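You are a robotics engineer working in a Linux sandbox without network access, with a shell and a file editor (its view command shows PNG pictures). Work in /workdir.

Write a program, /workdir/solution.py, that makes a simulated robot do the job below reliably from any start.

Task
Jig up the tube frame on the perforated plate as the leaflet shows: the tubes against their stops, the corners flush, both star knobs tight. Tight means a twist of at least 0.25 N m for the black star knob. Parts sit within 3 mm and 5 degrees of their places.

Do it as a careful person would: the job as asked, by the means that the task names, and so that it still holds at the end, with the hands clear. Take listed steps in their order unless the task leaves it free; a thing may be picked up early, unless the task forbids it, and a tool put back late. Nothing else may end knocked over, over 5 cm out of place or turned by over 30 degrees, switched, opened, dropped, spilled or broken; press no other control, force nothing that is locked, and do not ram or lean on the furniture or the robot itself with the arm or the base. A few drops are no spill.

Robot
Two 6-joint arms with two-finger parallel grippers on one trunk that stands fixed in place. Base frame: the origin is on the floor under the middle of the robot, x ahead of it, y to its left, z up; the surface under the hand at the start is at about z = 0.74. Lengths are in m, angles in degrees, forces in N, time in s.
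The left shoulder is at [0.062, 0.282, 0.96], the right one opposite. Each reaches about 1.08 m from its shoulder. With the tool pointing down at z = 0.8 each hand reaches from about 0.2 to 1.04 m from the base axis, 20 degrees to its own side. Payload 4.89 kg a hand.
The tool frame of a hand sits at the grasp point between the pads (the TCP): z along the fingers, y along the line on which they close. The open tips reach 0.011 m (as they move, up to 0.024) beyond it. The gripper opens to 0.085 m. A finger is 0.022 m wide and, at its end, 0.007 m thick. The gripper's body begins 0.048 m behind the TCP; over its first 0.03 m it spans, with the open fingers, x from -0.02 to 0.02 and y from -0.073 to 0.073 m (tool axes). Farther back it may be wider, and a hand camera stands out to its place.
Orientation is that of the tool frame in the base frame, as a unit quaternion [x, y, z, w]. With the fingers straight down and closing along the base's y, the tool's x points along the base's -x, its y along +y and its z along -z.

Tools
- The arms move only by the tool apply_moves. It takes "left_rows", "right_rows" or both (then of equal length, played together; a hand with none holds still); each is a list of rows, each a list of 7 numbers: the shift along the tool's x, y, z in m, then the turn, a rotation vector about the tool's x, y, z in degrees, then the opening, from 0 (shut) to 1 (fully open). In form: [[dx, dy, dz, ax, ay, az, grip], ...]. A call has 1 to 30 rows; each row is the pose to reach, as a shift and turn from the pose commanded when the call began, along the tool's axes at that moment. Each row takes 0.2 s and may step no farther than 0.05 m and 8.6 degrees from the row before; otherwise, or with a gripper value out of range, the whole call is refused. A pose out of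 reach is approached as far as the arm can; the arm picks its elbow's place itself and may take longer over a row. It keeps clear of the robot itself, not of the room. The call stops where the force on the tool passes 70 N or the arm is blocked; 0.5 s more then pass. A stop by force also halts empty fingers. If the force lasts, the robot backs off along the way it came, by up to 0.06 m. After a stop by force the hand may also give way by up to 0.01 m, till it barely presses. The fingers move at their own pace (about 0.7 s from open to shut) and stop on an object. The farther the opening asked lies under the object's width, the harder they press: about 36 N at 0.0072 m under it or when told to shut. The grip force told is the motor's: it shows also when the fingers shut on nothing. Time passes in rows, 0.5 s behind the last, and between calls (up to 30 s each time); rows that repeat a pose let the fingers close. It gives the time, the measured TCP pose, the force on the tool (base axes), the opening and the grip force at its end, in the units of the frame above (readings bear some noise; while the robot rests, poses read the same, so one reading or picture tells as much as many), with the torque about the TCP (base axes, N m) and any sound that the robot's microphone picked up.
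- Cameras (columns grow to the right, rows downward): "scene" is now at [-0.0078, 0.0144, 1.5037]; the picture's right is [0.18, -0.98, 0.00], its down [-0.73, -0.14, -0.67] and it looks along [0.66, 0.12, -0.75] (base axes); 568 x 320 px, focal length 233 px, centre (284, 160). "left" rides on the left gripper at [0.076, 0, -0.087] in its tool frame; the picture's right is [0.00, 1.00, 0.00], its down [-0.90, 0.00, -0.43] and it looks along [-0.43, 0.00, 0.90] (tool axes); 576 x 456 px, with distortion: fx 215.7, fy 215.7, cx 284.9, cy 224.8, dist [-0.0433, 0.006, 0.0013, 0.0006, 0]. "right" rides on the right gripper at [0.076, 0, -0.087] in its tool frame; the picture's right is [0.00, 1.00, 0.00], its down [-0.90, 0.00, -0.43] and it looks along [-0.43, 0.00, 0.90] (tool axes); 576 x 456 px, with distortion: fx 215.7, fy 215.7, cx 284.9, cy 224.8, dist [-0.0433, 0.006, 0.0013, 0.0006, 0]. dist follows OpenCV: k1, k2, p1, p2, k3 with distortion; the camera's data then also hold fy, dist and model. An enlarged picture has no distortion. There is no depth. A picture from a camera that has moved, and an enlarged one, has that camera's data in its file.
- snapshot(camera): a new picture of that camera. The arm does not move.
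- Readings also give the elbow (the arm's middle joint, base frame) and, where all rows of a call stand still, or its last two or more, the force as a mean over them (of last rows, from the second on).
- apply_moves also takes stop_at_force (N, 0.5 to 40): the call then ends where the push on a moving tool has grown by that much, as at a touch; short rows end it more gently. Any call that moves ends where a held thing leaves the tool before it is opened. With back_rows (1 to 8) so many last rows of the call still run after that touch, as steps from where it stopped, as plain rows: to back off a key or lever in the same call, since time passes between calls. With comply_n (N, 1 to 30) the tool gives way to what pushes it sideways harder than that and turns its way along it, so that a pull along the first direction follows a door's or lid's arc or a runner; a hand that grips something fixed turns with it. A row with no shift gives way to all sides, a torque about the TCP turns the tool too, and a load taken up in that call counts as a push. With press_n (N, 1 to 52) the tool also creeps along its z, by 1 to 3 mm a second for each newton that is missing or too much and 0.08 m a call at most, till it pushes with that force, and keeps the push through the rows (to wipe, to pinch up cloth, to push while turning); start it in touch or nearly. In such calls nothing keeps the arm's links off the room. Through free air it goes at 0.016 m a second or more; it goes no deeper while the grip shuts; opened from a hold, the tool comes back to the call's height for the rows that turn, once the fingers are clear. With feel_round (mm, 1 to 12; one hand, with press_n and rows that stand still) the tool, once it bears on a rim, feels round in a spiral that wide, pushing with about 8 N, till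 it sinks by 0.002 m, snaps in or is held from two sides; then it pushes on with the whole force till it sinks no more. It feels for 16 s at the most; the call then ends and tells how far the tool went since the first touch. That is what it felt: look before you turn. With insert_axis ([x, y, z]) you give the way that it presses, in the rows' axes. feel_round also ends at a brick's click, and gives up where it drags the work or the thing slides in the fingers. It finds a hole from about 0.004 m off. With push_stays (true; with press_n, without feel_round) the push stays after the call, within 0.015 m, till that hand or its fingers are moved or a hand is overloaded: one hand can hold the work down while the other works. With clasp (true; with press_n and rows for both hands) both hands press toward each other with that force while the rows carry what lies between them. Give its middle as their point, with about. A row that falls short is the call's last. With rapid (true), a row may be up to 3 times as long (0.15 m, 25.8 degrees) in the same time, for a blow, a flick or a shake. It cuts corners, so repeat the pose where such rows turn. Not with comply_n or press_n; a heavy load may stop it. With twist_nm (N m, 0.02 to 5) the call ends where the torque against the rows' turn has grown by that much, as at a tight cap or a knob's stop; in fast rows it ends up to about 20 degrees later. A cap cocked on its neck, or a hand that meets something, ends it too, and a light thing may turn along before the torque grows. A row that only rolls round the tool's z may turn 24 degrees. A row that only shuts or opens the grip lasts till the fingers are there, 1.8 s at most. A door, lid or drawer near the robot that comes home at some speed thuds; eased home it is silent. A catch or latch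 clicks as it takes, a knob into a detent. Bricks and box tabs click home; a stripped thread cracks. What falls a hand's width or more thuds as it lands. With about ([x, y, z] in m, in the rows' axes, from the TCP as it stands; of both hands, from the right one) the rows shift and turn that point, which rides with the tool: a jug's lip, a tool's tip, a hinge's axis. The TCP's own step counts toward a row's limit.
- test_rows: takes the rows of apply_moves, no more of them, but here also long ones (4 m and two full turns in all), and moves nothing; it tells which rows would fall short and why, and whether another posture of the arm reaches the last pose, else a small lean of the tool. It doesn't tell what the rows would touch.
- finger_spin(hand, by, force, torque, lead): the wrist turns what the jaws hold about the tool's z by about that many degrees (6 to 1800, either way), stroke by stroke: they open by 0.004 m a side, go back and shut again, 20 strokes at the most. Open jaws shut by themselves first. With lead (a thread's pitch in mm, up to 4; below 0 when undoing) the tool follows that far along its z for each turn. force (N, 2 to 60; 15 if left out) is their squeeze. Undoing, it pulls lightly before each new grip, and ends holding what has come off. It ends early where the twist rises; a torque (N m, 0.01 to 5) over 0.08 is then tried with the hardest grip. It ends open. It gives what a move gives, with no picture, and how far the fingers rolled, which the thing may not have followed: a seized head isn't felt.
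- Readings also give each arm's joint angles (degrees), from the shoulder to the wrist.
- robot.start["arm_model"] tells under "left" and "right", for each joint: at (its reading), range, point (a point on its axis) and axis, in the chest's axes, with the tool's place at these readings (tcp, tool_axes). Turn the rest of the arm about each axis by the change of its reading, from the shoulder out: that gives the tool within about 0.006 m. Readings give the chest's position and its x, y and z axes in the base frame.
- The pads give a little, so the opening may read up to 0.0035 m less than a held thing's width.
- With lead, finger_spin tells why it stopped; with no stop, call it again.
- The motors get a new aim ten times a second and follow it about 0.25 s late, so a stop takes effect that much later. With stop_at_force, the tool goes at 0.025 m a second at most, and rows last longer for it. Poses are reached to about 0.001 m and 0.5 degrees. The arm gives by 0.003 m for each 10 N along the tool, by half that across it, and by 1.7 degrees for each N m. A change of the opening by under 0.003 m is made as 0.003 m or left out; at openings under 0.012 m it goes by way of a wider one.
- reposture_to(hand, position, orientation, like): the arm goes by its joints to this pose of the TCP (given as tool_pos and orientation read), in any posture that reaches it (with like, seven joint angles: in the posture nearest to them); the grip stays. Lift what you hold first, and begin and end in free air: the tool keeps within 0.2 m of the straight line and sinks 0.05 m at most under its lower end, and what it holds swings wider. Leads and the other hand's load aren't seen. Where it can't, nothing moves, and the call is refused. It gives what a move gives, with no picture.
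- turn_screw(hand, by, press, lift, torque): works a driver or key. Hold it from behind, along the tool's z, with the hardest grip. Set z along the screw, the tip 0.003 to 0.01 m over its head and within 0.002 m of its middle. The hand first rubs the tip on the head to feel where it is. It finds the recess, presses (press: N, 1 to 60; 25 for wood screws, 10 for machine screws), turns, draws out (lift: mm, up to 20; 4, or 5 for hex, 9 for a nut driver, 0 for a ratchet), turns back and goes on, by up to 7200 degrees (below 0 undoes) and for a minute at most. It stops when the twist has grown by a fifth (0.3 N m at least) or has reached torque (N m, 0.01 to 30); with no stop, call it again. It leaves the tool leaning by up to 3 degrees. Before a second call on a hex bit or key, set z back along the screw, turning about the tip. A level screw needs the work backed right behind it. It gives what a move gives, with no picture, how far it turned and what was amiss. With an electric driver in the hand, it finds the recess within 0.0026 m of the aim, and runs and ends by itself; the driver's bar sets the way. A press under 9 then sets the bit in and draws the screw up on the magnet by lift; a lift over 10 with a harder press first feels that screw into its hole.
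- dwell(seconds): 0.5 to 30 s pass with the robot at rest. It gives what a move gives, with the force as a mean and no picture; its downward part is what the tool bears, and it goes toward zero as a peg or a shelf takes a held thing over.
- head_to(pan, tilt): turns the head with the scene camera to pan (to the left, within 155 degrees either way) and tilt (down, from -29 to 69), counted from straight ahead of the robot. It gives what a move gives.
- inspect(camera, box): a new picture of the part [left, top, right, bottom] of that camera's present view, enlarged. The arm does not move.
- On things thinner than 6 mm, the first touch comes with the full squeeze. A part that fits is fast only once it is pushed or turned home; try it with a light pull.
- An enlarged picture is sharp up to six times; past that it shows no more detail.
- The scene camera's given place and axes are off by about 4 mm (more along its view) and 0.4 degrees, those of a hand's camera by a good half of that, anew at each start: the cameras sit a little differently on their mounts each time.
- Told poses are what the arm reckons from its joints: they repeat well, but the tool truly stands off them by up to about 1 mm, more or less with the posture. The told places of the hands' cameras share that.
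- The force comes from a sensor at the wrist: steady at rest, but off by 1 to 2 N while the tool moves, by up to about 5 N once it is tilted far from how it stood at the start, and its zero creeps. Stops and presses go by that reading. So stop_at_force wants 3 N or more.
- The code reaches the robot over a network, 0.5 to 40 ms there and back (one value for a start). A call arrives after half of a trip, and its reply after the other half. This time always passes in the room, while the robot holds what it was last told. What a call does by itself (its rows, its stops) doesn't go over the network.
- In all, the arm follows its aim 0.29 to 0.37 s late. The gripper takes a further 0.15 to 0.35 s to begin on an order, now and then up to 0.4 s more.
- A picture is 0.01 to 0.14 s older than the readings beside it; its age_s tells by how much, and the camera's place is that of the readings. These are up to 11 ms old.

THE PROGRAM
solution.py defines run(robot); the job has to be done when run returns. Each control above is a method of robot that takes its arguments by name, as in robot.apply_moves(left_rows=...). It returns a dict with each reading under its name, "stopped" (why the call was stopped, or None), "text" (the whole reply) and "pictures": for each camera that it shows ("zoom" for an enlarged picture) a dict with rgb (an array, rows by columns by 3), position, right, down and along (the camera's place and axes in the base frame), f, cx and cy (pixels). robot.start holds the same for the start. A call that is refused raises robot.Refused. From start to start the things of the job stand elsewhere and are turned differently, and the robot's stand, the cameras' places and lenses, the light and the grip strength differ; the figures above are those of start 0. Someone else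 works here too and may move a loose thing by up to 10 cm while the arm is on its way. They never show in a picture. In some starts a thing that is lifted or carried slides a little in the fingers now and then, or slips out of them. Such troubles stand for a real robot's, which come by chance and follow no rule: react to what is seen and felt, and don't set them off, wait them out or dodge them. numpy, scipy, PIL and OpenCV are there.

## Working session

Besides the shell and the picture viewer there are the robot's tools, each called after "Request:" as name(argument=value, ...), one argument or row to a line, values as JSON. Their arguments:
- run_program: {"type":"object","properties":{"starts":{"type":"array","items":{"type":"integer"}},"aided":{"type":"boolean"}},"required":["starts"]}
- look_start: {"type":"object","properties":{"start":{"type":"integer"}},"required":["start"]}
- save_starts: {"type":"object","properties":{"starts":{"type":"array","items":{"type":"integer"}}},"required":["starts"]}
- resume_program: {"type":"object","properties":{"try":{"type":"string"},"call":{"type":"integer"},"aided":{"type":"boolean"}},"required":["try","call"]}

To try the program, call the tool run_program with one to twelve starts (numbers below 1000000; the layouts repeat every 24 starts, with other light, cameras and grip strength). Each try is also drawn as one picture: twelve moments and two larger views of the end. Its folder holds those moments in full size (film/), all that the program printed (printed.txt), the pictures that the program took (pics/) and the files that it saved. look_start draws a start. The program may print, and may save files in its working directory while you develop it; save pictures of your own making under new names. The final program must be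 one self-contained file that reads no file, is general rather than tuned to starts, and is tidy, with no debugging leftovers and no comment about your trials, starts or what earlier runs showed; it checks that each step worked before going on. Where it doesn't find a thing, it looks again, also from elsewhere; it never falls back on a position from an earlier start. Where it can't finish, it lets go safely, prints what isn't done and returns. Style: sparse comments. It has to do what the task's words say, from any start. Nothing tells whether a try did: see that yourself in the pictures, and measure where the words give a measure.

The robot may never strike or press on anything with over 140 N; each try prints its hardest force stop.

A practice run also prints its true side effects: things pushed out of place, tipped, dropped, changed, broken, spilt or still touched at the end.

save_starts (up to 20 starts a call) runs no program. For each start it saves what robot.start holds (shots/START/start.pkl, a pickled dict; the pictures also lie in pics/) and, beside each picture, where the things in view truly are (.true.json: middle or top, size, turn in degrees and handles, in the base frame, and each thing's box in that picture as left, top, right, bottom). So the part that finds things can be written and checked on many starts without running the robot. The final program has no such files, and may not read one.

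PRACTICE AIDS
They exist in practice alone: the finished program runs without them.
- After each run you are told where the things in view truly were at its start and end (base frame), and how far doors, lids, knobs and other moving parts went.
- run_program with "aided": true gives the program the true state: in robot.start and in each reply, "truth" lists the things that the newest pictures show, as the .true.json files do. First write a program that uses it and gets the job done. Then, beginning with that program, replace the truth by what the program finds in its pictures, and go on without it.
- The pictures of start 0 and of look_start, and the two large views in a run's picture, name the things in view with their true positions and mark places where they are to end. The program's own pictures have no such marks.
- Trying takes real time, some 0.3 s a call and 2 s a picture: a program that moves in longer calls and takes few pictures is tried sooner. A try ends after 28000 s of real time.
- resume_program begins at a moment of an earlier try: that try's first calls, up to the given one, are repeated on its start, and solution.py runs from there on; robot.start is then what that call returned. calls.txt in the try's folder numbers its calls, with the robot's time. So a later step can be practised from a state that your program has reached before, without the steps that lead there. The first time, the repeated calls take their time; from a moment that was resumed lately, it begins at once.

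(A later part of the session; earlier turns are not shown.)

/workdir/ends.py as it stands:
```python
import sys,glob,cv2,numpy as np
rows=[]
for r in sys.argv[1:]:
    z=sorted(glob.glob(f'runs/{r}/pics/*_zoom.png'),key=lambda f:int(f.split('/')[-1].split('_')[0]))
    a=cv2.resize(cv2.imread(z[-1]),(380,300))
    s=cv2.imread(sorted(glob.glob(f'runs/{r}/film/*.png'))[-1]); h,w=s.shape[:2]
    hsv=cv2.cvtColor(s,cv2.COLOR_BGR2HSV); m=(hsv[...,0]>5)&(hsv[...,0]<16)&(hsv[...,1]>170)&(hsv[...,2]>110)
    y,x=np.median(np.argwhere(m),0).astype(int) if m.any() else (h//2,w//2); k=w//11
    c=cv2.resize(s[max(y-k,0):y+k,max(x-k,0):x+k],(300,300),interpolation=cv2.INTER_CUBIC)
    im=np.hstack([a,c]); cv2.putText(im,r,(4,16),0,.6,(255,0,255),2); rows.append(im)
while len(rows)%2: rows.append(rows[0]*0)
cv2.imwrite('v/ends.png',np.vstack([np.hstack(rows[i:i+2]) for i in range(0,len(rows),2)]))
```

View /workdir/v/ends.png

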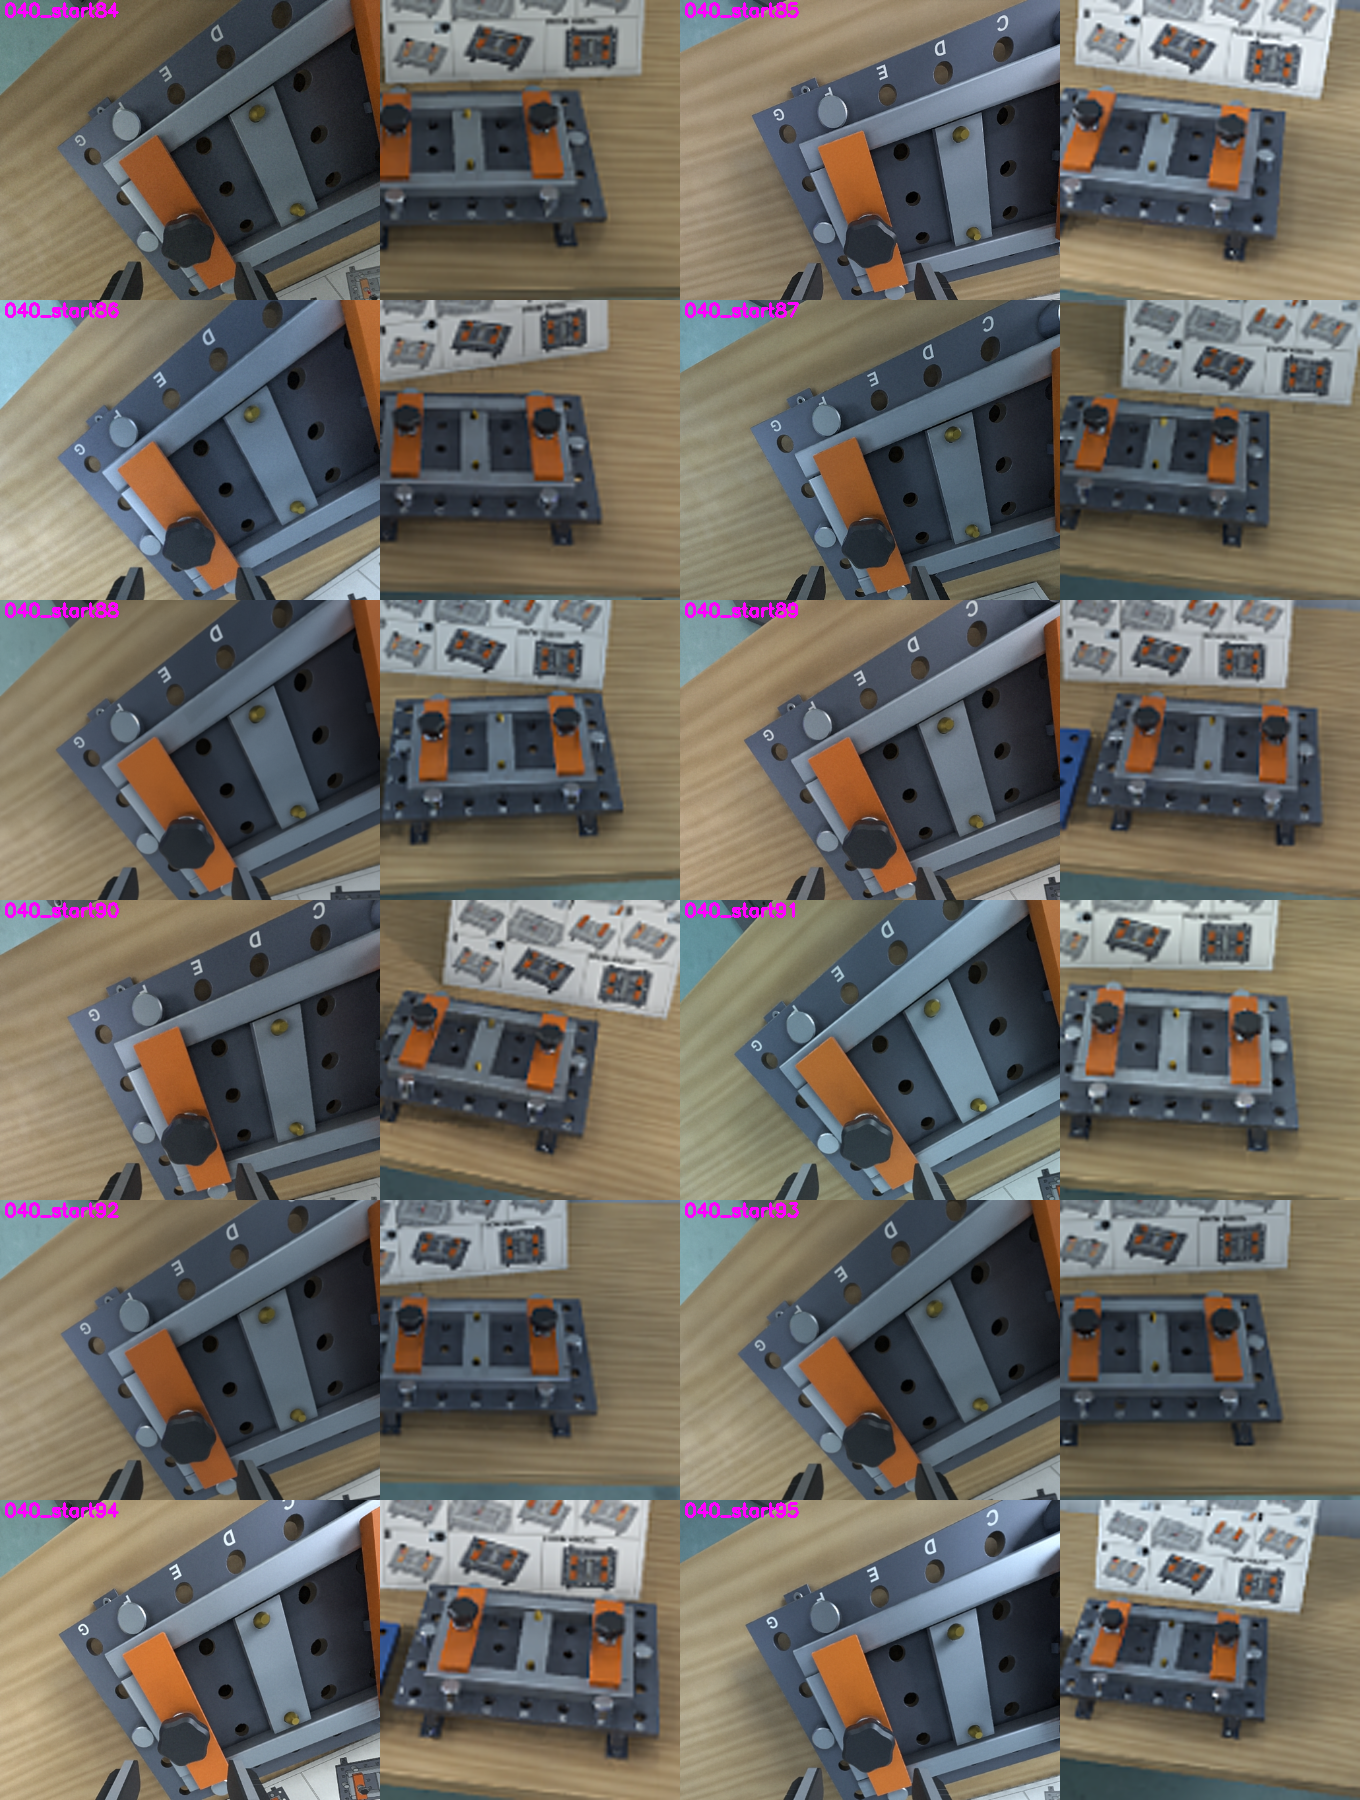

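View /workdir/runs/040_start84/film.png

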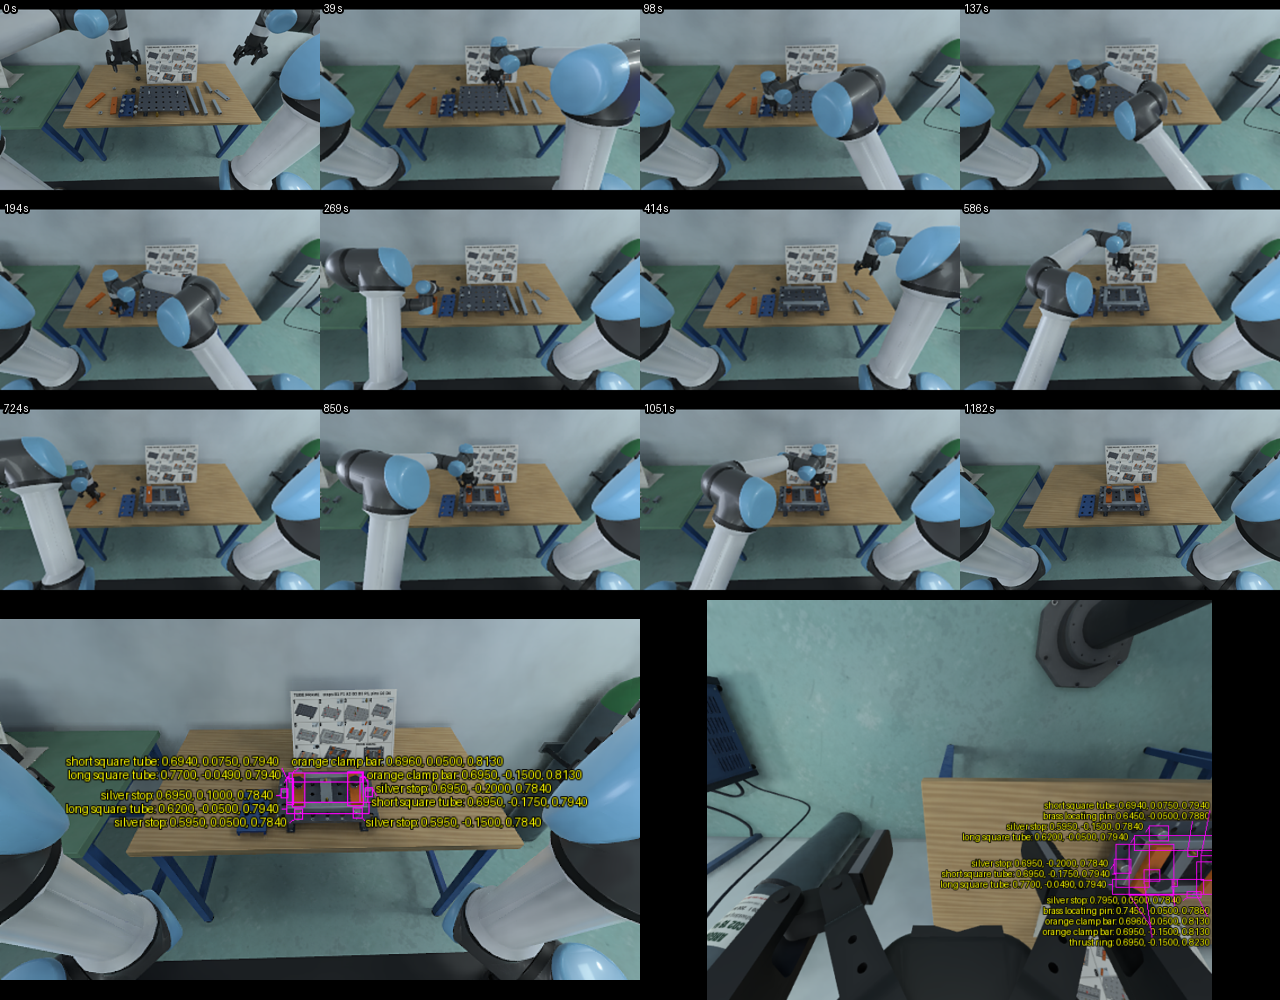

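Request:
run_program(
  starts=[144,145,146,147,148,149,150,151,152,153,154,155],
)

```text
start 144: the program ran to its end; ended at 811 s after 447 calls; force stops 0; side effects: none; picture: runs/041_start144/film.png
truly, at the start (base frame, m): silver stop middle [0.57, 0.38, 0.766], turned -90.0 degrees; silver stop middle [0.529, 0.18, 0.76], turned -149.0 degrees; silver stop middle [0.62, 0.38, 0.766], turned -90.0 degrees; silver stop middle [0.62, 0.33, 0.766], turned -90.0 degrees; silver stop middle [0.67, 0.38, 0.766], turned -90.0 degrees; silver stop middle [0.67, 0.33, 0.766], turned -90.0 degrees; brass locating pin middle [0.85, 0.524, 0.764], turned 12.0 degrees; brass locating pin middle [0.514, 0.358, 0.764], turned 111.0 degrees; long square tube middle [0.673, -0.115, 0.752], turned -11.0 degrees; short square tube middle [0.628, -0.279, 0.752], turned -1.0 degrees; orange clamp bar middle [0.592, 0.493, 0.746], turned 140.0 degrees; thrust ring middle [0.534, 0.612, 0.744], turned -15.0 degrees; long square tube middle [0.66, -0.196, 0.752], turned 0.0 degrees; short square tube middle [0.781, -0.283, 0.752], turned 10.0 degrees; orange clamp bar middle [0.719, 0.529, 0.746], turned -8.0 degrees; thrust ring middle [0.779, 0.406, 0.744], turned 159.0 degrees
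truly, at the end (base frame, m): silver stop middle [0.795, 0.0, 0.784], turned -123.0 degrees; silver stop middle [0.595, 0.2, 0.784], turned -156.0 degrees; silver stop middle [0.795, 0.2, 0.784], turned -104.0 degrees; silver stop middle [0.595, 0.0, 0.784], turned -149.0 degrees; silver stop middle [0.695, -0.05, 0.784], turned -145.0 degrees; silver stop middle [0.695, 0.25, 0.784], turned -158.0 degrees; brass locating pin middle [0.745, 0.1, 0.788], turned -17.0 degrees; brass locating pin middle [0.645, 0.1, 0.788], turned 88.0 degrees; long square tube middle [0.77, 0.1, 0.794], turned -90.0 degrees; short square tube middle [0.695, 0.225, 0.794], turned 0.0 degrees; orange clamp bar middle [0.695, 0.2, 0.813], turned 90.0 degrees; thrust ring middle [0.695, 0.0, 0.823], turned -67.0 degrees; long square tube middle [0.62, 0.1, 0.794], turned -90.0 degrees; short square tube middle [0.696, -0.026, 0.794], turned 0.0 degrees; orange clamp bar middle [0.696, 0.0, 0.813], turned -90.0 degrees; thrust ring middle [0.695, 0.199, 0.823], turned 143.0 degrees
The frame is jigged up and both knobs are tight.

start 145: the program ran to its end; ended at 998 s after 493 calls; force stops 0; side effects: none; picture: runs/041_start145/film.png
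truly, at the start (base frame, m): silver stop middle [0.67, 0.23, 0.766], turned -90.0 degrees; silver stop middle [0.67, 0.18, 0.766], turned -90.0 degrees; silver stop middle [0.72, 0.23, 0.766], turned -90.0 degrees; silver stop middle [0.72, 0.18, 0.766], turned -90.0 degrees; silver stop middle [0.77, 0.23, 0.766], turned -90.0 degrees; silver stop middle [0.8, 0.137, 0.76], turned 101.0 degrees; brass locating pin middle [1.008, 0.143, 0.764], turned -10.0 degrees; brass locating pin middle [0.937, -0.052, 0.764], turned 89.0 degrees; long square tube middle [0.763, -0.272, 0.752], turned 4.0 degrees; short square tube middle [0.702, -0.403, 0.752], turned -5.0 degrees; orange clamp bar middle [0.806, 0.296, 0.746], turned 92.0 degrees; thrust ring middle [0.623, 0.147, 0.744], turned -52.0 degrees; long square tube middle [0.766, -0.334, 0.752], turned 1.0 degrees; short square tube middle [0.94, -0.491, 0.752], turned -174.0 degrees; orange clamp bar middle [0.781, 0.437, 0.746], turned 134.0 degrees; thrust ring middle [0.974, 0.399, 0.744], turned -82.0 degrees
truly, at the end (base frame, m): silver stop middle [0.795, -0.2, 0.784], turned -90.0 degrees; silver stop middle [0.695, -0.15, 0.784], turned -108.0 degrees; silver stop middle [0.895, 0.05, 0.784], turned -98.0 degrees; silver stop middle [0.695, 0.05, 0.784], turned -90.0 degrees; silver stop middle [0.795, 0.1, 0.784], turned -124.0 degrees; silver stop middle [0.895, -0.15, 0.784], turned 18.0 degrees; brass locating pin middle [0.845, -0.05, 0.788], turned -44.0 degrees; brass locating pin middle [0.745, -0.05, 0.788], turned 103.0 degrees; long square tube middle [0.87, -0.05, 0.794], turned 90.0 degrees; short square tube middle [0.795, 0.075, 0.794], turned 0.0 degrees; orange clamp bar middle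 [0.794, 0.05, 0.813], turned 90.0 degrees; thrust ring middle [0.795, 0.05, 0.823], turned -51.0 degrees; long square tube middle [0.72, -0.049, 0.794], turned 90.0 degrees; short square tube middle [0.795, -0.175, 0.794], turned -180.0 degrees; orange clamp bar middle [0.794, -0.151, 0.813], turned 90.0 degrees; thrust ring middle [0.795, -0.15, 0.823], turned -120.0 degrees
stopped in row 4 (left hand): the held thing left the tool; the commanded pose is now the measured one; looking again
The frame is jigged up and both knobs are tight.

start 146: the program ran to its end; ended at 822 s after 448 calls; force stops 0; side effects: none; picture: runs/041_start146/film.png
truly, at the start (base frame, m): silver stop middle [0.57, 0.28, 0.766], turned -90.0 degrees; silver stop middle [0.529, 0.202, 0.76], turned 138.0 degrees; silver stop middle [0.62, 0.28, 0.766], turned -90.0 degrees; silver stop middle [0.62, 0.23, 0.766], turned -90.0 degrees; silver stop middle [0.67, 0.28, 0.766], turned -90.0 degrees; silver stop middle [0.67, 0.23, 0.766], turned -90.0 degrees; brass locating pin middle [0.851, -0.034, 0.764], turned -113.0 degrees; brass locating pin middle [0.754, 0.517, 0.764], turned 73.0 degrees; long square tube middle [0.688, -0.203, 0.752], turned 8.0 degrees; short square tube middle [0.616, -0.36, 0.752], turned -138.0 degrees; orange clamp bar middle [0.595, 0.337, 0.746], turned 99.0 degrees; thrust ring middle [0.573, 0.487, 0.744], turned -124.0 degrees; long square tube middle [0.708, -0.277, 0.752], turned 1.0 degrees; short square tube middle [0.896, -0.351, 0.752], turned -26.0 degrees; orange clamp bar middle [0.621, 0.409, 0.746], turned -89.0 degrees; thrust ring middle [0.746, 0.405, 0.744], turned -148.0 degrees
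truly, at the end (base frame, m): silver stop middle [0.795, -0.1, 0.784], turned -104.0 degrees; silver stop middle [0.595, 0.1, 0.784], turned 130.0 degrees; silver stop middle [0.795, 0.1, 0.784], turned -99.0 degrees; silver stop middle [0.595, -0.1, 0.784], turned -103.0 degrees; silver stop middle [0.695, -0.15, 0.784], turned -136.0 degrees; silver stop middle [0.695, 0.15, 0.784], turned -102.0 degrees; brass locating pin middle [0.645, 0.0, 0.788], turned -105.0 degrees; brass locating pin middle [0.745, 0.0, 0.788], turned 35.0 degrees; long square tube middle [0.62, 0.001, 0.794], turned 90.0 degrees; short square tube middle [0.696, 0.125, 0.794], turned 179.0 degrees; orange clamp bar middle [0.696, -0.1, 0.813], turned 90.0 degrees; thrust ring middle [0.696, -0.1, 0.823], turned -170.0 degrees; long square tube middle [0.77, 0.001, 0.794], turned 90.0 degrees; short square tube middle [0.695, -0.125, 0.794], turned 0.0 degrees; orange clamp bar middle [0.695, 0.1, 0.813], turned -90.0 degrees; thrust ring middle [0.696, 0.1, 0.823], turned -168.0 degrees
The frame is jigged up and both knobs are tight.

start 147: the program ran to its end; ended at 812 s after 449 calls; force stops 0; side effects: none; picture: runs/041_start147/film.png
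truly, at the start (base frame, m): silver stop middle [0.741, 0.328, 0.76], turned -97.0 degrees; silver stop middle [0.62, 0.18, 0.766], turned -90.0 degrees; silver stop middle [0.67, 0.23, 0.766], turned -90.0 degrees; silver stop middle [0.67, 0.18, 0.766], turned -90.0 degrees; silver stop middle [0.812, 0.252, 0.76], turned -128.0 degrees; silver stop middle [0.72, 0.18, 0.766], turned -90.0 degrees; brass locating pin middle [0.578, 0.105, 0.764], turned -47.0 degrees; brass locating pin middle [0.605, -0.098, 0.764], turned 16.0 degrees; long square tube middle [0.711, -0.256, 0.752], turned 10.0 degrees; short square tube middle [0.692, -0.457, 0.752], turned -23.0 degrees; orange clamp bar middle [0.841, 0.513, 0.746], turned -99.0 degrees; thrust ring middle [0.897, 0.215, 0.744], turned -72.0 degrees; long square tube middle [0.695, -0.365, 0.752], turned 12.0 degrees; short square tube middle [0.876, -0.449, 0.752], turned 3.0 degrees; orange clamp bar middle [0.713, 0.416, 0.746], turned 105.0 degrees; thrust ring middle [0.629, 0.299, 0.744], turned 142.0 degrees
truly, at the end (base frame, m): silver stop middle [0.845, -0.15, 0.784], turned -124.0 degrees; silver stop middle [0.645, 0.05, 0.784], turned -99.0 degrees; silver stop middle [0.745, -0.2, 0.784], turned -91.0 degrees; silver stop middle [0.645, -0.15, 0.784], turned -111.0 degrees; silver stop middle [0.845, 0.05, 0.784], turned -145.0 degrees; silver stop middle [0.745, 0.1, 0.784], turned -124.0 degrees; brass locating pin middle [0.795, -0.05, 0.788], turned -47.0 degrees; brass locating pin middle [0.695, -0.05, 0.788], turned -7.0 degrees; long square tube middle [0.67, -0.049, 0.794], turned 90.0 degrees; short square tube middle [0.746, 0.075, 0.794], turned 0.0 degrees; orange clamp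 bar middle [0.745, -0.151, 0.813], turned -91.0 degrees; thrust ring middle [0.745, 0.05, 0.823], turned -79.0 degrees; long square tube middle [0.82, -0.05, 0.794], turned 90.0 degrees; short square tube middle [0.745, -0.175, 0.794], turned 0.0 degrees; orange clamp bar middle [0.745, 0.049, 0.813], turned 90.0 degrees; thrust ring middle [0.746, -0.15, 0.823], turned 112.0 degrees
The frame is jigged up and both knobs are tight.

start 148: the program ran to its end; ended at 846 s after 475 calls; force stops 0; side effects: none; picture: runs/041_start148/film.png
truly, at the start (base frame, m): silver stop middle [0.417, 0.303, 0.76], turned 64.0 degrees; silver stop middle [0.397, 0.211, 0.752], turned 92.0 degrees; silver stop middle [0.52, 0.28, 0.766], turned -90.0 degrees; silver stop middle [0.52, 0.23, 0.766], turned -90.0 degrees; silver stop middle [0.57, 0.28, 0.766], turned -90.0 degrees; silver stop middle [0.57, 0.23, 0.766], turned -90.0 degrees; brass locating pin middle [0.521, 0.51, 0.764], turned 19.0 degrees; brass locating pin middle [0.788, 0.27, 0.764], turned -163.0 degrees; long square tube middle [0.554, -0.203, 0.752], turned -11.0 degrees; short square tube middle [0.481, -0.369, 0.752], turned 134.0 degrees; orange clamp bar middle [0.531, 0.359, 0.746], turned -90.0 degrees; thrust ring middle [0.589, 0.527, 0.744], turned 41.0 degrees; long square tube middle [0.576, -0.279, 0.752], turned 2.0 degrees; short square tube middle [0.849, -0.351, 0.752], turned 141.0 degrees; orange clamp bar middle [0.494, 0.421, 0.746], turned -92.0 degrees; thrust ring middle [0.776, 0.378, 0.744], turned 162.0 degrees
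truly, at the end (base frame, m): silver stop middle [0.695, 0.1, 0.784], turned 56.0 degrees; silver stop middle [0.695, -0.1, 0.784], turned -84.0 degrees; silver stop middle [0.595, -0.15, 0.784], turned -125.0 degrees; silver stop middle [0.495, 0.1, 0.784], turned -98.0 degrees; silver stop middle [0.595, 0.15, 0.784], turned -124.0 degrees; silver stop middle [0.495, -0.1, 0.784], turned -113.0 degrees; brass locating pin middle [0.645, 0.0, 0.788], turned -26.0 degrees; brass locating pin middle [0.545, 0.0, 0.788], turned 167.0 degrees; long square tube middle [0.52, 0.0, 0.794], turned 90.0 degrees; short square tube middle [0.595, 0.125, 0.794], turned 180.0 degrees; orange clamp bar middle [0.595, -0.101, 0.813], turned -90.0 degrees; thrust ring middle [0.595, -0.1, 0.823], turned -18.0 degrees; long square tube middle [0.67, 0.0, 0.794], turned 90.0 degrees; short square tube middle [0.595, -0.126, 0.794], turned 180.0 degrees; orange clamp bar middle [0.595, 0.1, 0.813], turned -90.0 degrees; drilled cross plate middle [0.596, 0.0, 0.795], turned 90.0 degrees
The frame is jigged up and both knobs are tight.

start 149: the program ran to its end; ended at 1130 s after 627 calls; force stops 0; side effects: none; picture: runs/041_start149/film.png
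truly, at the start (base frame, m): silver stop middle [0.623, 0.468, 0.76], turned -70.0 degrees; silver stop middle [0.67, 0.33, 0.766], turned -90.0 degrees; silver stop middle [0.72, 0.38, 0.766], turned -90.0 degrees; silver stop middle [0.72, 0.33, 0.766], turned -90.0 degrees; silver stop middle [0.892, 0.392, 0.76], turned 4.0 degrees; silver stop middle [0.77, 0.33, 0.766], turned -90.0 degrees; brass locating pin middle [0.653, 0.597, 0.764], turned -133.0 degrees; brass locating pin middle [1.02, 0.389, 0.764], turned 163.0 degrees; long square tube middle [0.752, -0.102, 0.752], turned -1.0 degrees; short square tube middle [0.688, -0.284, 0.752], turned 135.0 degrees; orange clamp bar middle [0.924, 0.576, 0.746], turned -14.0 degrees; thrust ring middle [0.835, 0.587, 0.744], turned 107.0 degrees; long square tube middle [0.881, -0.162, 0.752], turned 0.0 degrees; short square tube middle [0.883, -0.243, 0.752], turned -34.0 degrees; orange clamp bar middle [0.735, 0.51, 0.746], turned -87.0 degrees; thrust ring middle [0.735, 0.603, 0.744], turned -46.0 degrees
truly, at the end (base frame, m): silver stop middle [0.895, 0.0, 0.784], turned -100.0 degrees; silver stop middle [0.695, 0.0, 0.784], turned -34.0 degrees; silver stop middle [0.795, -0.05, 0.784], turned -145.0 degrees; silver stop middle [0.695, 0.2, 0.784], turned -125.0 degrees; silver stop middle [0.895, 0.2, 0.784], turned -11.0 degrees; silver stop middle [0.795, 0.25, 0.784], turned -125.0 degrees; brass locating pin middle [0.745, 0.1, 0.788], turned -177.0 degrees; brass locating pin middle [0.845, 0.1, 0.788], turned 147.0 degrees; long square tube middle [0.72, 0.099, 0.794], turned -90.0 degrees; short square tube middle [0.795, 0.225, 0.794], turned 179.0 degrees; orange clamp bar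 middle [0.795, 0.0, 0.813], turned -90.0 degrees; thrust ring middle [0.795, 0.2, 0.823], turned 77.0 degrees; long square tube middle [0.87, 0.1, 0.794], turned -90.0 degrees; short square tube middle [0.796, -0.025, 0.794], turned 0.0 degrees; orange clamp bar middle [0.796, 0.2, 0.813], turned -90.0 degrees; thrust ring middle [0.795, 0.0, 0.823], turned -67.0 degrees
stopped in row 7 (left hand): the held thing left the tool; the commanded pose is now the measured one; looking again
the stop is no longer there; looking again
stopped in row 4 (left hand): the held thing left the tool; the commanded pose is now the measured one; looking again
stopped in row 5 (left hand): the held thing left the tool; the commanded pose is now the measured one; looking again
The frame is jigged up and both knobs are tight.

start 150: the program ran to its end; ended at 967 s after 541 calls; force stops 0; side effects: none; picture: runs/041_start150/film.png
truly, at the start (base frame, m): silver stop middle [0.58, 0.398, 0.76], turned -130.0 degrees; silver stop middle [0.62, 0.33, 0.766], turned -90.0 degrees; silver stop middle [0.67, 0.38, 0.766], turned -90.0 degrees; silver stop middle [0.662, 0.289, 0.76], turned -39.0 degrees; silver stop middle [0.775, 0.424, 0.76], turned 53.0 degrees; silver stop middle [0.72, 0.33, 0.766], turned -90.0 degrees; brass locating pin middle [0.592, 0.017, 0.764], turned -44.0 degrees; brass locating pin middle [0.795, 0.295, 0.764], turned 54.0 degrees; long square tube middle [0.769, -0.102, 0.752], turned 8.0 degrees; short square tube middle [0.644, -0.25, 0.752], turned 1.0 degrees; orange clamp bar middle [0.657, 0.473, 0.746], turned 88.0 degrees; thrust ring middle [0.773, 0.539, 0.744], turned -31.0 degrees; long square tube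 middle [0.789, -0.187, 0.752], turned -7.0 degrees; short square tube middle [0.875, -0.266, 0.752], turned 12.0 degrees; orange clamp bar middle [0.66, 0.613, 0.746], turned -163.0 degrees; thrust ring middle [0.874, 0.538, 0.744], turned 92.0 degrees
truly, at the end (base frame, m): silver stop middle [0.845, 0.0, 0.784], turned -138.0 degrees; silver stop middle [0.645, 0.0, 0.784], turned -113.0 degrees; silver stop middle [0.745, -0.05, 0.784], turned -144.0 degrees; silver stop middle [0.645, 0.2, 0.784], turned 44.0 degrees; silver stop middle [0.845, 0.2, 0.784], turned -36.0 degrees; silver stop middle [0.745, 0.25, 0.784], turned -127.0 degrees; brass locating pin middle [0.695, 0.1, 0.788], turned -29.0 degrees; brass locating pin middle [0.795, 0.1, 0.788], turned -44.0 degrees; long square tube middle [0.67, 0.099, 0.794], turned -90.0 degrees; short square tube middle [0.744, 0.225, 0.794], turned 0.0 degrees; orange clamp bar middle [0.745, 0.2, 0.813], turned 90.0 degrees; thrust ring middle [0.744, 0.2, 0.823], turned -62.0 degrees; long square tube middle [0.82, 0.099, 0.794], turned -90.0 degrees; short square tube middle [0.745, -0.026, 0.794], turned 0.0 degrees; orange clamp bar middle [0.745, 0.0, 0.813], turned 90.0 degrees; thrust ring middle [0.745, 0.0, 0.823], turned 55.0 degrees
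stopped in row 10 (right hand): the held thing left the tool; the commanded pose is now the measured one; looking again
stopped in row 6 (right hand): the held thing left the tool; the commanded pose is now the measured one; looking again
The frame is jigged up and both knobs are tight.

start 151: the program ran to its end; ended at 777 s after 442 calls; force stops 0; side effects: none; picture: runs/041_start151/film.png
truly, at the start (base frame, m): silver stop middle [0.473, 0.228, 0.76], turned -94.0 degrees; silver stop middle [0.475, 0.049, 0.76], turned 8.0 degrees; silver stop middle [0.57, 0.28, 0.766], turned -90.0 degrees; silver stop middle [0.57, 0.23, 0.766], turned -90.0 degrees; silver stop middle [0.62, 0.28, 0.766], turned -90.0 degrees; silver stop middle [0.62, 0.23, 0.766], turned -90.0 degrees; brass locating pin middle [0.5, 0.174, 0.764], turned 160.0 degrees; brass locating pin middle [0.488, -0.082, 0.764], turned 83.0 degrees; long square tube middle [0.677, -0.205, 0.752], turned 10.0 degrees; short square tube middle [0.524, -0.443, 0.752], turned 57.0 degrees; orange clamp bar middle [0.557, 0.387, 0.746], turned -91.0 degrees; thrust ring middle [0.848, 0.498, 0.744], turned -107.0 degrees; long square tube middle [0.623, -0.29, 0.752], turned -8.0 degrees; short square tube middle [0.902, -0.294, 0.752], turned -115.0 degrees; orange clamp bar middle [0.576, 0.527, 0.746], turned 17.0 degrees; thrust ring middle [0.868, 0.31, 0.744], turned 17.0 degrees
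truly, at the end (base frame, m): silver stop middle [0.645, -0.15, 0.784], turned -63.0 degrees; silver stop middle [0.545, 0.1, 0.784], turned 10.0 degrees; silver stop middle [0.745, -0.1, 0.784], turned -113.0 degrees; silver stop middle [0.545, -0.1, 0.784], turned -113.0 degrees; silver stop middle [0.745, 0.1, 0.784], turned -99.0 degrees; silver stop middle [0.645, 0.15, 0.784], turned -80.0 degrees; brass locating pin middle [0.695, 0.0, 0.788], turned 160.0 degrees; brass locating pin middle [0.595, 0.0, 0.788], turned 91.0 degrees; long square tube middle [0.57, 0.0, 0.794], turned 90.0 degrees; short square tube middle [0.645, -0.125, 0.794], turned 0.0 degrees; orange clamp bar middle [0.645, 0.099, 0.813], turned -90.0 degrees; thrust ring middle [0.645, -0.1, 0.823], turned -152.0 degrees; long square tube middle [0.72, 0.0, 0.794], turned 90.0 degrees; short square tube middle [0.645, 0.125, 0.794], turned 180.0 degrees; orange clamp bar middle [0.645, -0.1, 0.813], turned -90.0 degrees; thrust ring middle [0.645, 0.099, 0.823], turned 3.0 degrees
The frame is jigged up and both knobs are tight.

start 152: the program ran to its end; ended at 828 s after 462 calls; force stops 0; side effects: none; picture: runs/041_start152/film.png
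truly, at the start (base frame, m): silver stop middle [0.67, 0.28, 0.766], turned -90.0 degrees; silver stop middle [0.619, 0.098, 0.752], turned -63.0 degrees; silver stop middle [0.72, 0.28, 0.766], turned -90.0 degrees; silver stop middle [0.72, 0.23, 0.766], turned -90.0 degrees; silver stop middle [0.77, 0.28, 0.766], turned -90.0 degrees; silver stop middle [0.77, 0.23, 0.766], turned -90.0 degrees; brass locating pin middle [0.854, 0.225, 0.764], turned -162.0 degrees; long square tube middle [0.763, -0.207, 0.752], turned 12.0 degrees; short square tube middle [0.717, -0.384, 0.752], turned -14.0 degrees; orange clamp bar middle [0.792, 0.366, 0.746], turned -90.0 degrees; thrust ring middle [0.674, 0.516, 0.744], turned -17.0 degrees; long square tube middle [0.884, -0.298, 0.752], turned -1.0 degrees; short square tube middle [0.95, -0.363, 0.752], turned 18.0 degrees; orange clamp bar middle [0.748, 0.432, 0.746], turned -91.0 degrees; drilled cross plate middle [0.817, -0.541, 0.745], turned 12.0 degrees; black star knob middle [0.981, 0.286, 0.753], turned 110.0 degrees
truly, at the end (base frame, m): silver stop middle [0.895, 0.1, 0.784], turned -103.0 degrees; silver stop middle [0.895, -0.1, 0.784], turned -117.0 degrees; silver stop middle [0.795, -0.15, 0.784], turned -148.0 degrees; silver stop middle [0.695, 0.1, 0.784], turned -104.0 degrees; silver stop middle [0.795, 0.15, 0.784], turned -124.0 degrees; silver stop middle [0.695, -0.1, 0.784], turned -91.0 degrees; brass locating pin middle [0.845, 0.0, 0.788], turned 109.0 degrees; brass locating pin middle [0.745, 0.0, 0.788], turned -177.0 degrees; long square tube middle [0.72, 0.0, 0.794], turned 90.0 degrees; short square tube middle [0.795, -0.126, 0.794], turned 0.0 degrees; orange clamp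 bar middle [0.796, 0.1, 0.813], turned -91.0 degrees; thrust ring middle [0.796, 0.1, 0.823], turned -46.0 degrees; long square tube middle [0.87, -0.002, 0.794], turned 90.0 degrees; short square tube middle [0.796, 0.125, 0.794], turned 0.0 degrees; orange clamp bar middle [0.794, -0.1, 0.813], turned -90.0 degrees; thrust ring middle [0.796, -0.1, 0.823], turned -90.0 degrees
The frame is jigged up and both knobs are tight.

start 153: the program ran to its end; ended at 851 s after 476 calls; force stops 0; side effects: none; picture: runs/041_start153/film.png
truly, at the start (base frame, m): silver stop middle [0.513, 0.296, 0.76], turned 105.0 degrees; silver stop middle [0.57, 0.28, 0.766], turned -90.0 degrees; silver stop middle [0.62, 0.33, 0.766], turned -90.0 degrees; silver stop middle [0.624, 0.238, 0.76], turned -155.0 degrees; silver stop middle [0.67, 0.33, 0.766], turned -90.0 degrees; silver stop middle [0.67, 0.28, 0.766], turned -90.0 degrees; brass locating pin middle [0.733, 0.432, 0.764], turned -127.0 degrees; brass locating pin middle [0.609, 0.535, 0.764], turned -168.0 degrees; long square tube middle [0.701, -0.151, 0.752], turned 8.0 degrees; short square tube middle [0.68, -0.328, 0.752], turned 3.0 degrees; orange clamp bar middle [0.874, 0.566, 0.746], turned 146.0 degrees; thrust ring middle [0.834, 0.451, 0.744], turned -88.0 degrees; long square tube middle [0.762, -0.23, 0.752], turned 1.0 degrees; short square tube middle [0.854, -0.314, 0.752], turned -47.0 degrees; orange clamp bar middle [0.606, 0.432, 0.746], turned 78.0 degrees; thrust ring middle [0.672, 0.569, 0.744], turned 81.0 degrees
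truly, at the end (base frame, m): silver stop middle [0.695, -0.1, 0.784], turned 68.0 degrees; silver stop middle [0.595, 0.15, 0.784], turned -99.0 degrees; silver stop middle [0.795, 0.15, 0.784], turned -99.0 degrees; silver stop middle [0.795, -0.05, 0.784], turned -86.0 degrees; silver stop middle [0.695, 0.2, 0.784], turned -124.0 degrees; silver stop middle [0.595, -0.05, 0.784], turned -90.0 degrees; brass locating pin middle [0.645, 0.05, 0.788], turned -157.0 degrees; brass locating pin middle [0.745, 0.05, 0.788], turned 155.0 degrees; long square tube middle [0.62, 0.05, 0.794], turned 90.0 degrees; short square tube middle [0.695, 0.175, 0.794], turned 0.0 degrees; orange clamp bar middle [0.695, -0.051, 0.813], turned 90.0 degrees; long square tube middle [0.77, 0.051, 0.794], turned 90.0 degrees; short square tube middle [0.695, -0.075, 0.794], turned 0.0 degrees; orange clamp bar middle [0.695, 0.15, 0.813], turned 90.0 degrees; thrust ring middle [0.695, -0.05, 0.823], turned 28.0 degrees; drilled cross plate middle [0.695, 0.05, 0.795], turned -90.0 degrees
The frame is jigged up and both knobs are tight.

start 154: the program ran to its end; ended at 931 s after 512 calls; force stops 0; side effects: none; picture: runs/041_start154/film.png
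truly, at the start (base frame, m): silver stop middle [0.509, 0.287, 0.752], turned -87.0 degrees; silver stop middle [0.57, 0.23, 0.766], turned -90.0 degrees; silver stop middle [0.62, 0.28, 0.766], turned -90.0 degrees; silver stop middle [0.62, 0.23, 0.766], turned -90.0 degrees; silver stop middle [0.67, 0.28, 0.766], turned -90.0 degrees; silver stop middle [0.704, 0.194, 0.76], turned 165.0 degrees; brass locating pin middle [0.538, 0.428, 0.764], turned -178.0 degrees; brass locating pin middle [0.529, -0.042, 0.764], turned -127.0 degrees; long square tube middle [0.703, -0.217, 0.752], turned -2.0 degrees; short square tube middle [0.655, -0.369, 0.752], turned -8.0 degrees; orange clamp bar middle [0.63, 0.355, 0.746], turned -91.0 degrees; thrust ring middle [0.656, 0.428, 0.744], turned -154.0 degrees; long square tube middle [0.713, -0.295, 0.752], turned -2.0 degrees; short square tube middle [0.927, -0.389, 0.752], turned 173.0 degrees; orange clamp bar middle [0.769, 0.537, 0.746], turned -140.0 degrees; thrust ring middle [0.782, 0.336, 0.744], turned -84.0 degrees
truly, at the end (base frame, m): silver stop middle [0.795, -0.1, 0.784], turned 11.0 degrees; silver stop middle [0.595, -0.1, 0.784], turned -113.0 degrees; silver stop middle [0.695, -0.15, 0.784], turned -126.0 degrees; silver stop middle [0.595, 0.1, 0.784], turned -89.0 degrees; silver stop middle [0.695, 0.15, 0.784], turned -134.0 degrees; silver stop middle [0.795, 0.1, 0.784], turned -124.0 degrees; brass locating pin middle [0.745, 0.0, 0.788], turned 153.0 degrees; brass locating pin middle [0.645, 0.0, 0.788], turned -113.0 degrees; long square tube middle [0.771, 0.0, 0.794], turned 90.0 degrees; short square tube middle [0.695, 0.125, 0.794], turned 0.0 degrees; orange clamp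 bar middle [0.695, 0.1, 0.813], turned -90.0 degrees; thrust ring middle [0.695, -0.1, 0.823], turned 168.0 degrees; long square tube middle [0.62, 0.001, 0.794], turned 90.0 degrees; short square tube middle [0.695, -0.126, 0.794], turned 180.0 degrees; orange clamp bar middle [0.695, -0.1, 0.813], turned -90.0 degrees; drilled cross plate middle [0.695, 0.0, 0.795], turned -90.0 degrees
something is in the way of the long tube; looking again
The frame is jigged up and both knobs are tight.

start 155: the program ran to its end; ended at 906 s after 491 calls; force stops 0; side effects: none; picture: runs/041_start155/film.png
truly, at the start (base frame, m): silver stop middle [0.57, 0.28, 0.766], turned -90.0 degrees; silver stop middle [0.527, 0.241, 0.76], turned -145.0 degrees; silver stop middle [0.62, 0.28, 0.766], turned -90.0 degrees; silver stop middle [0.62, 0.23, 0.766], turned -90.0 degrees; silver stop middle [0.67, 0.28, 0.766], turned -90.0 degrees; silver stop middle [0.67, 0.23, 0.766], turned -90.0 degrees; brass locating pin middle [0.548, 0.075, 0.764], turned -37.0 degrees; brass locating pin middle [0.52, 0.409, 0.764], turned 73.0 degrees; long square tube middle [0.72, -0.202, 0.752], turned 8.0 degrees; short square tube middle [0.593, -0.363, 0.752], turned 3.0 degrees; orange clamp bar middle [0.641, 0.355, 0.746], turned -93.0 degrees; thrust ring middle [0.989, 0.241, 0.744], turned 180.0 degrees; long square tube middle [0.653, -0.293, 0.752], turned -3.0 degrees; short square tube middle [0.833, -0.411, 0.752], turned 118.0 degrees; orange clamp bar middle [0.641, 0.444, 0.746], turned -90.0 degrees; thrust ring middle [0.575, 0.547, 0.744], turned 125.0 degrees
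truly, at the end (base frame, m): silver stop middle [0.795, -0.1, 0.784], turned -103.0 degrees; silver stop middle [0.695, -0.15, 0.784], turned 169.0 degrees; silver stop middle [0.795, 0.1, 0.784], turned -99.0 degrees; silver stop middle [0.595, 0.1, 0.784], turned -90.0 degrees; silver stop middle [0.695, 0.15, 0.784], turned -134.0 degrees; silver stop middle [0.595, -0.1, 0.784], turned -104.0 degrees; brass locating pin middle [0.645, 0.0, 0.788], turned -52.0 degrees; brass locating pin middle [0.745, 0.0, 0.788], turned 43.0 degrees; long square tube middle [0.62, 0.001, 0.794], turned 90.0 degrees; short square tube middle [0.696, 0.125, 0.794], turned -1.0 degrees; orange clamp bar middle [0.695, 0.101, 0.813], turned -90.0 degrees; thrust ring middle [0.695, -0.101, 0.823], turned 149.0 degrees; long square tube middle [0.77, 0.001, 0.794], turned 90.0 degrees; short square tube middle [0.695, -0.126, 0.794], turned -180.0 degrees; orange clamp bar middle [0.695, -0.1, 0.813], turned -90.0 degrees; thrust ring middle [0.695, 0.1, 0.823], turned 88.0 degrees
the cross plate was missed; looking again
The frame is jigged up and both knobs are tight.
```

```bash
cd /workdir; bash -c 'python ends.py 041_start{144..155}'; md5sum solution.py runs/040_start84/solution.py runs/041_start155/solution.py; for p in "left the tool" "in the way" "was missed" "no longer there" "Not done" "Stopped"; do echo "$p: $(cat runs/04[01]_*/printed.txt | grep -c "$p") in $(grep -l "$p" runs/04[01]_*/printed.txt | wc -l) tries"; done; grep -c "" runs/04[01]_*/printed.txt | grep -vc ":1$"; grep -n -i "trial\|start [0-9]\|debug\|earlier" solution.py; grep -c "#" solution.py
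```

```text
8ffd3c18dc36eb03a0d2362fbda6b309  solution.py
8ffd3c18dc36eb03a0d2362fbda6b309  runs/040_start84/solution.py
8ffd3c18dc36eb03a0d2362fbda6b309  runs/041_start155/solution.py
left the tool: 13 in 7 tries
in the way: 3 in 3 tries
was missed: 2 in 2 tries
no longer there: 1 in 1 tries
Not done: 0 in 0 tries
Stopped: 0 in 0 tries
11
20
```

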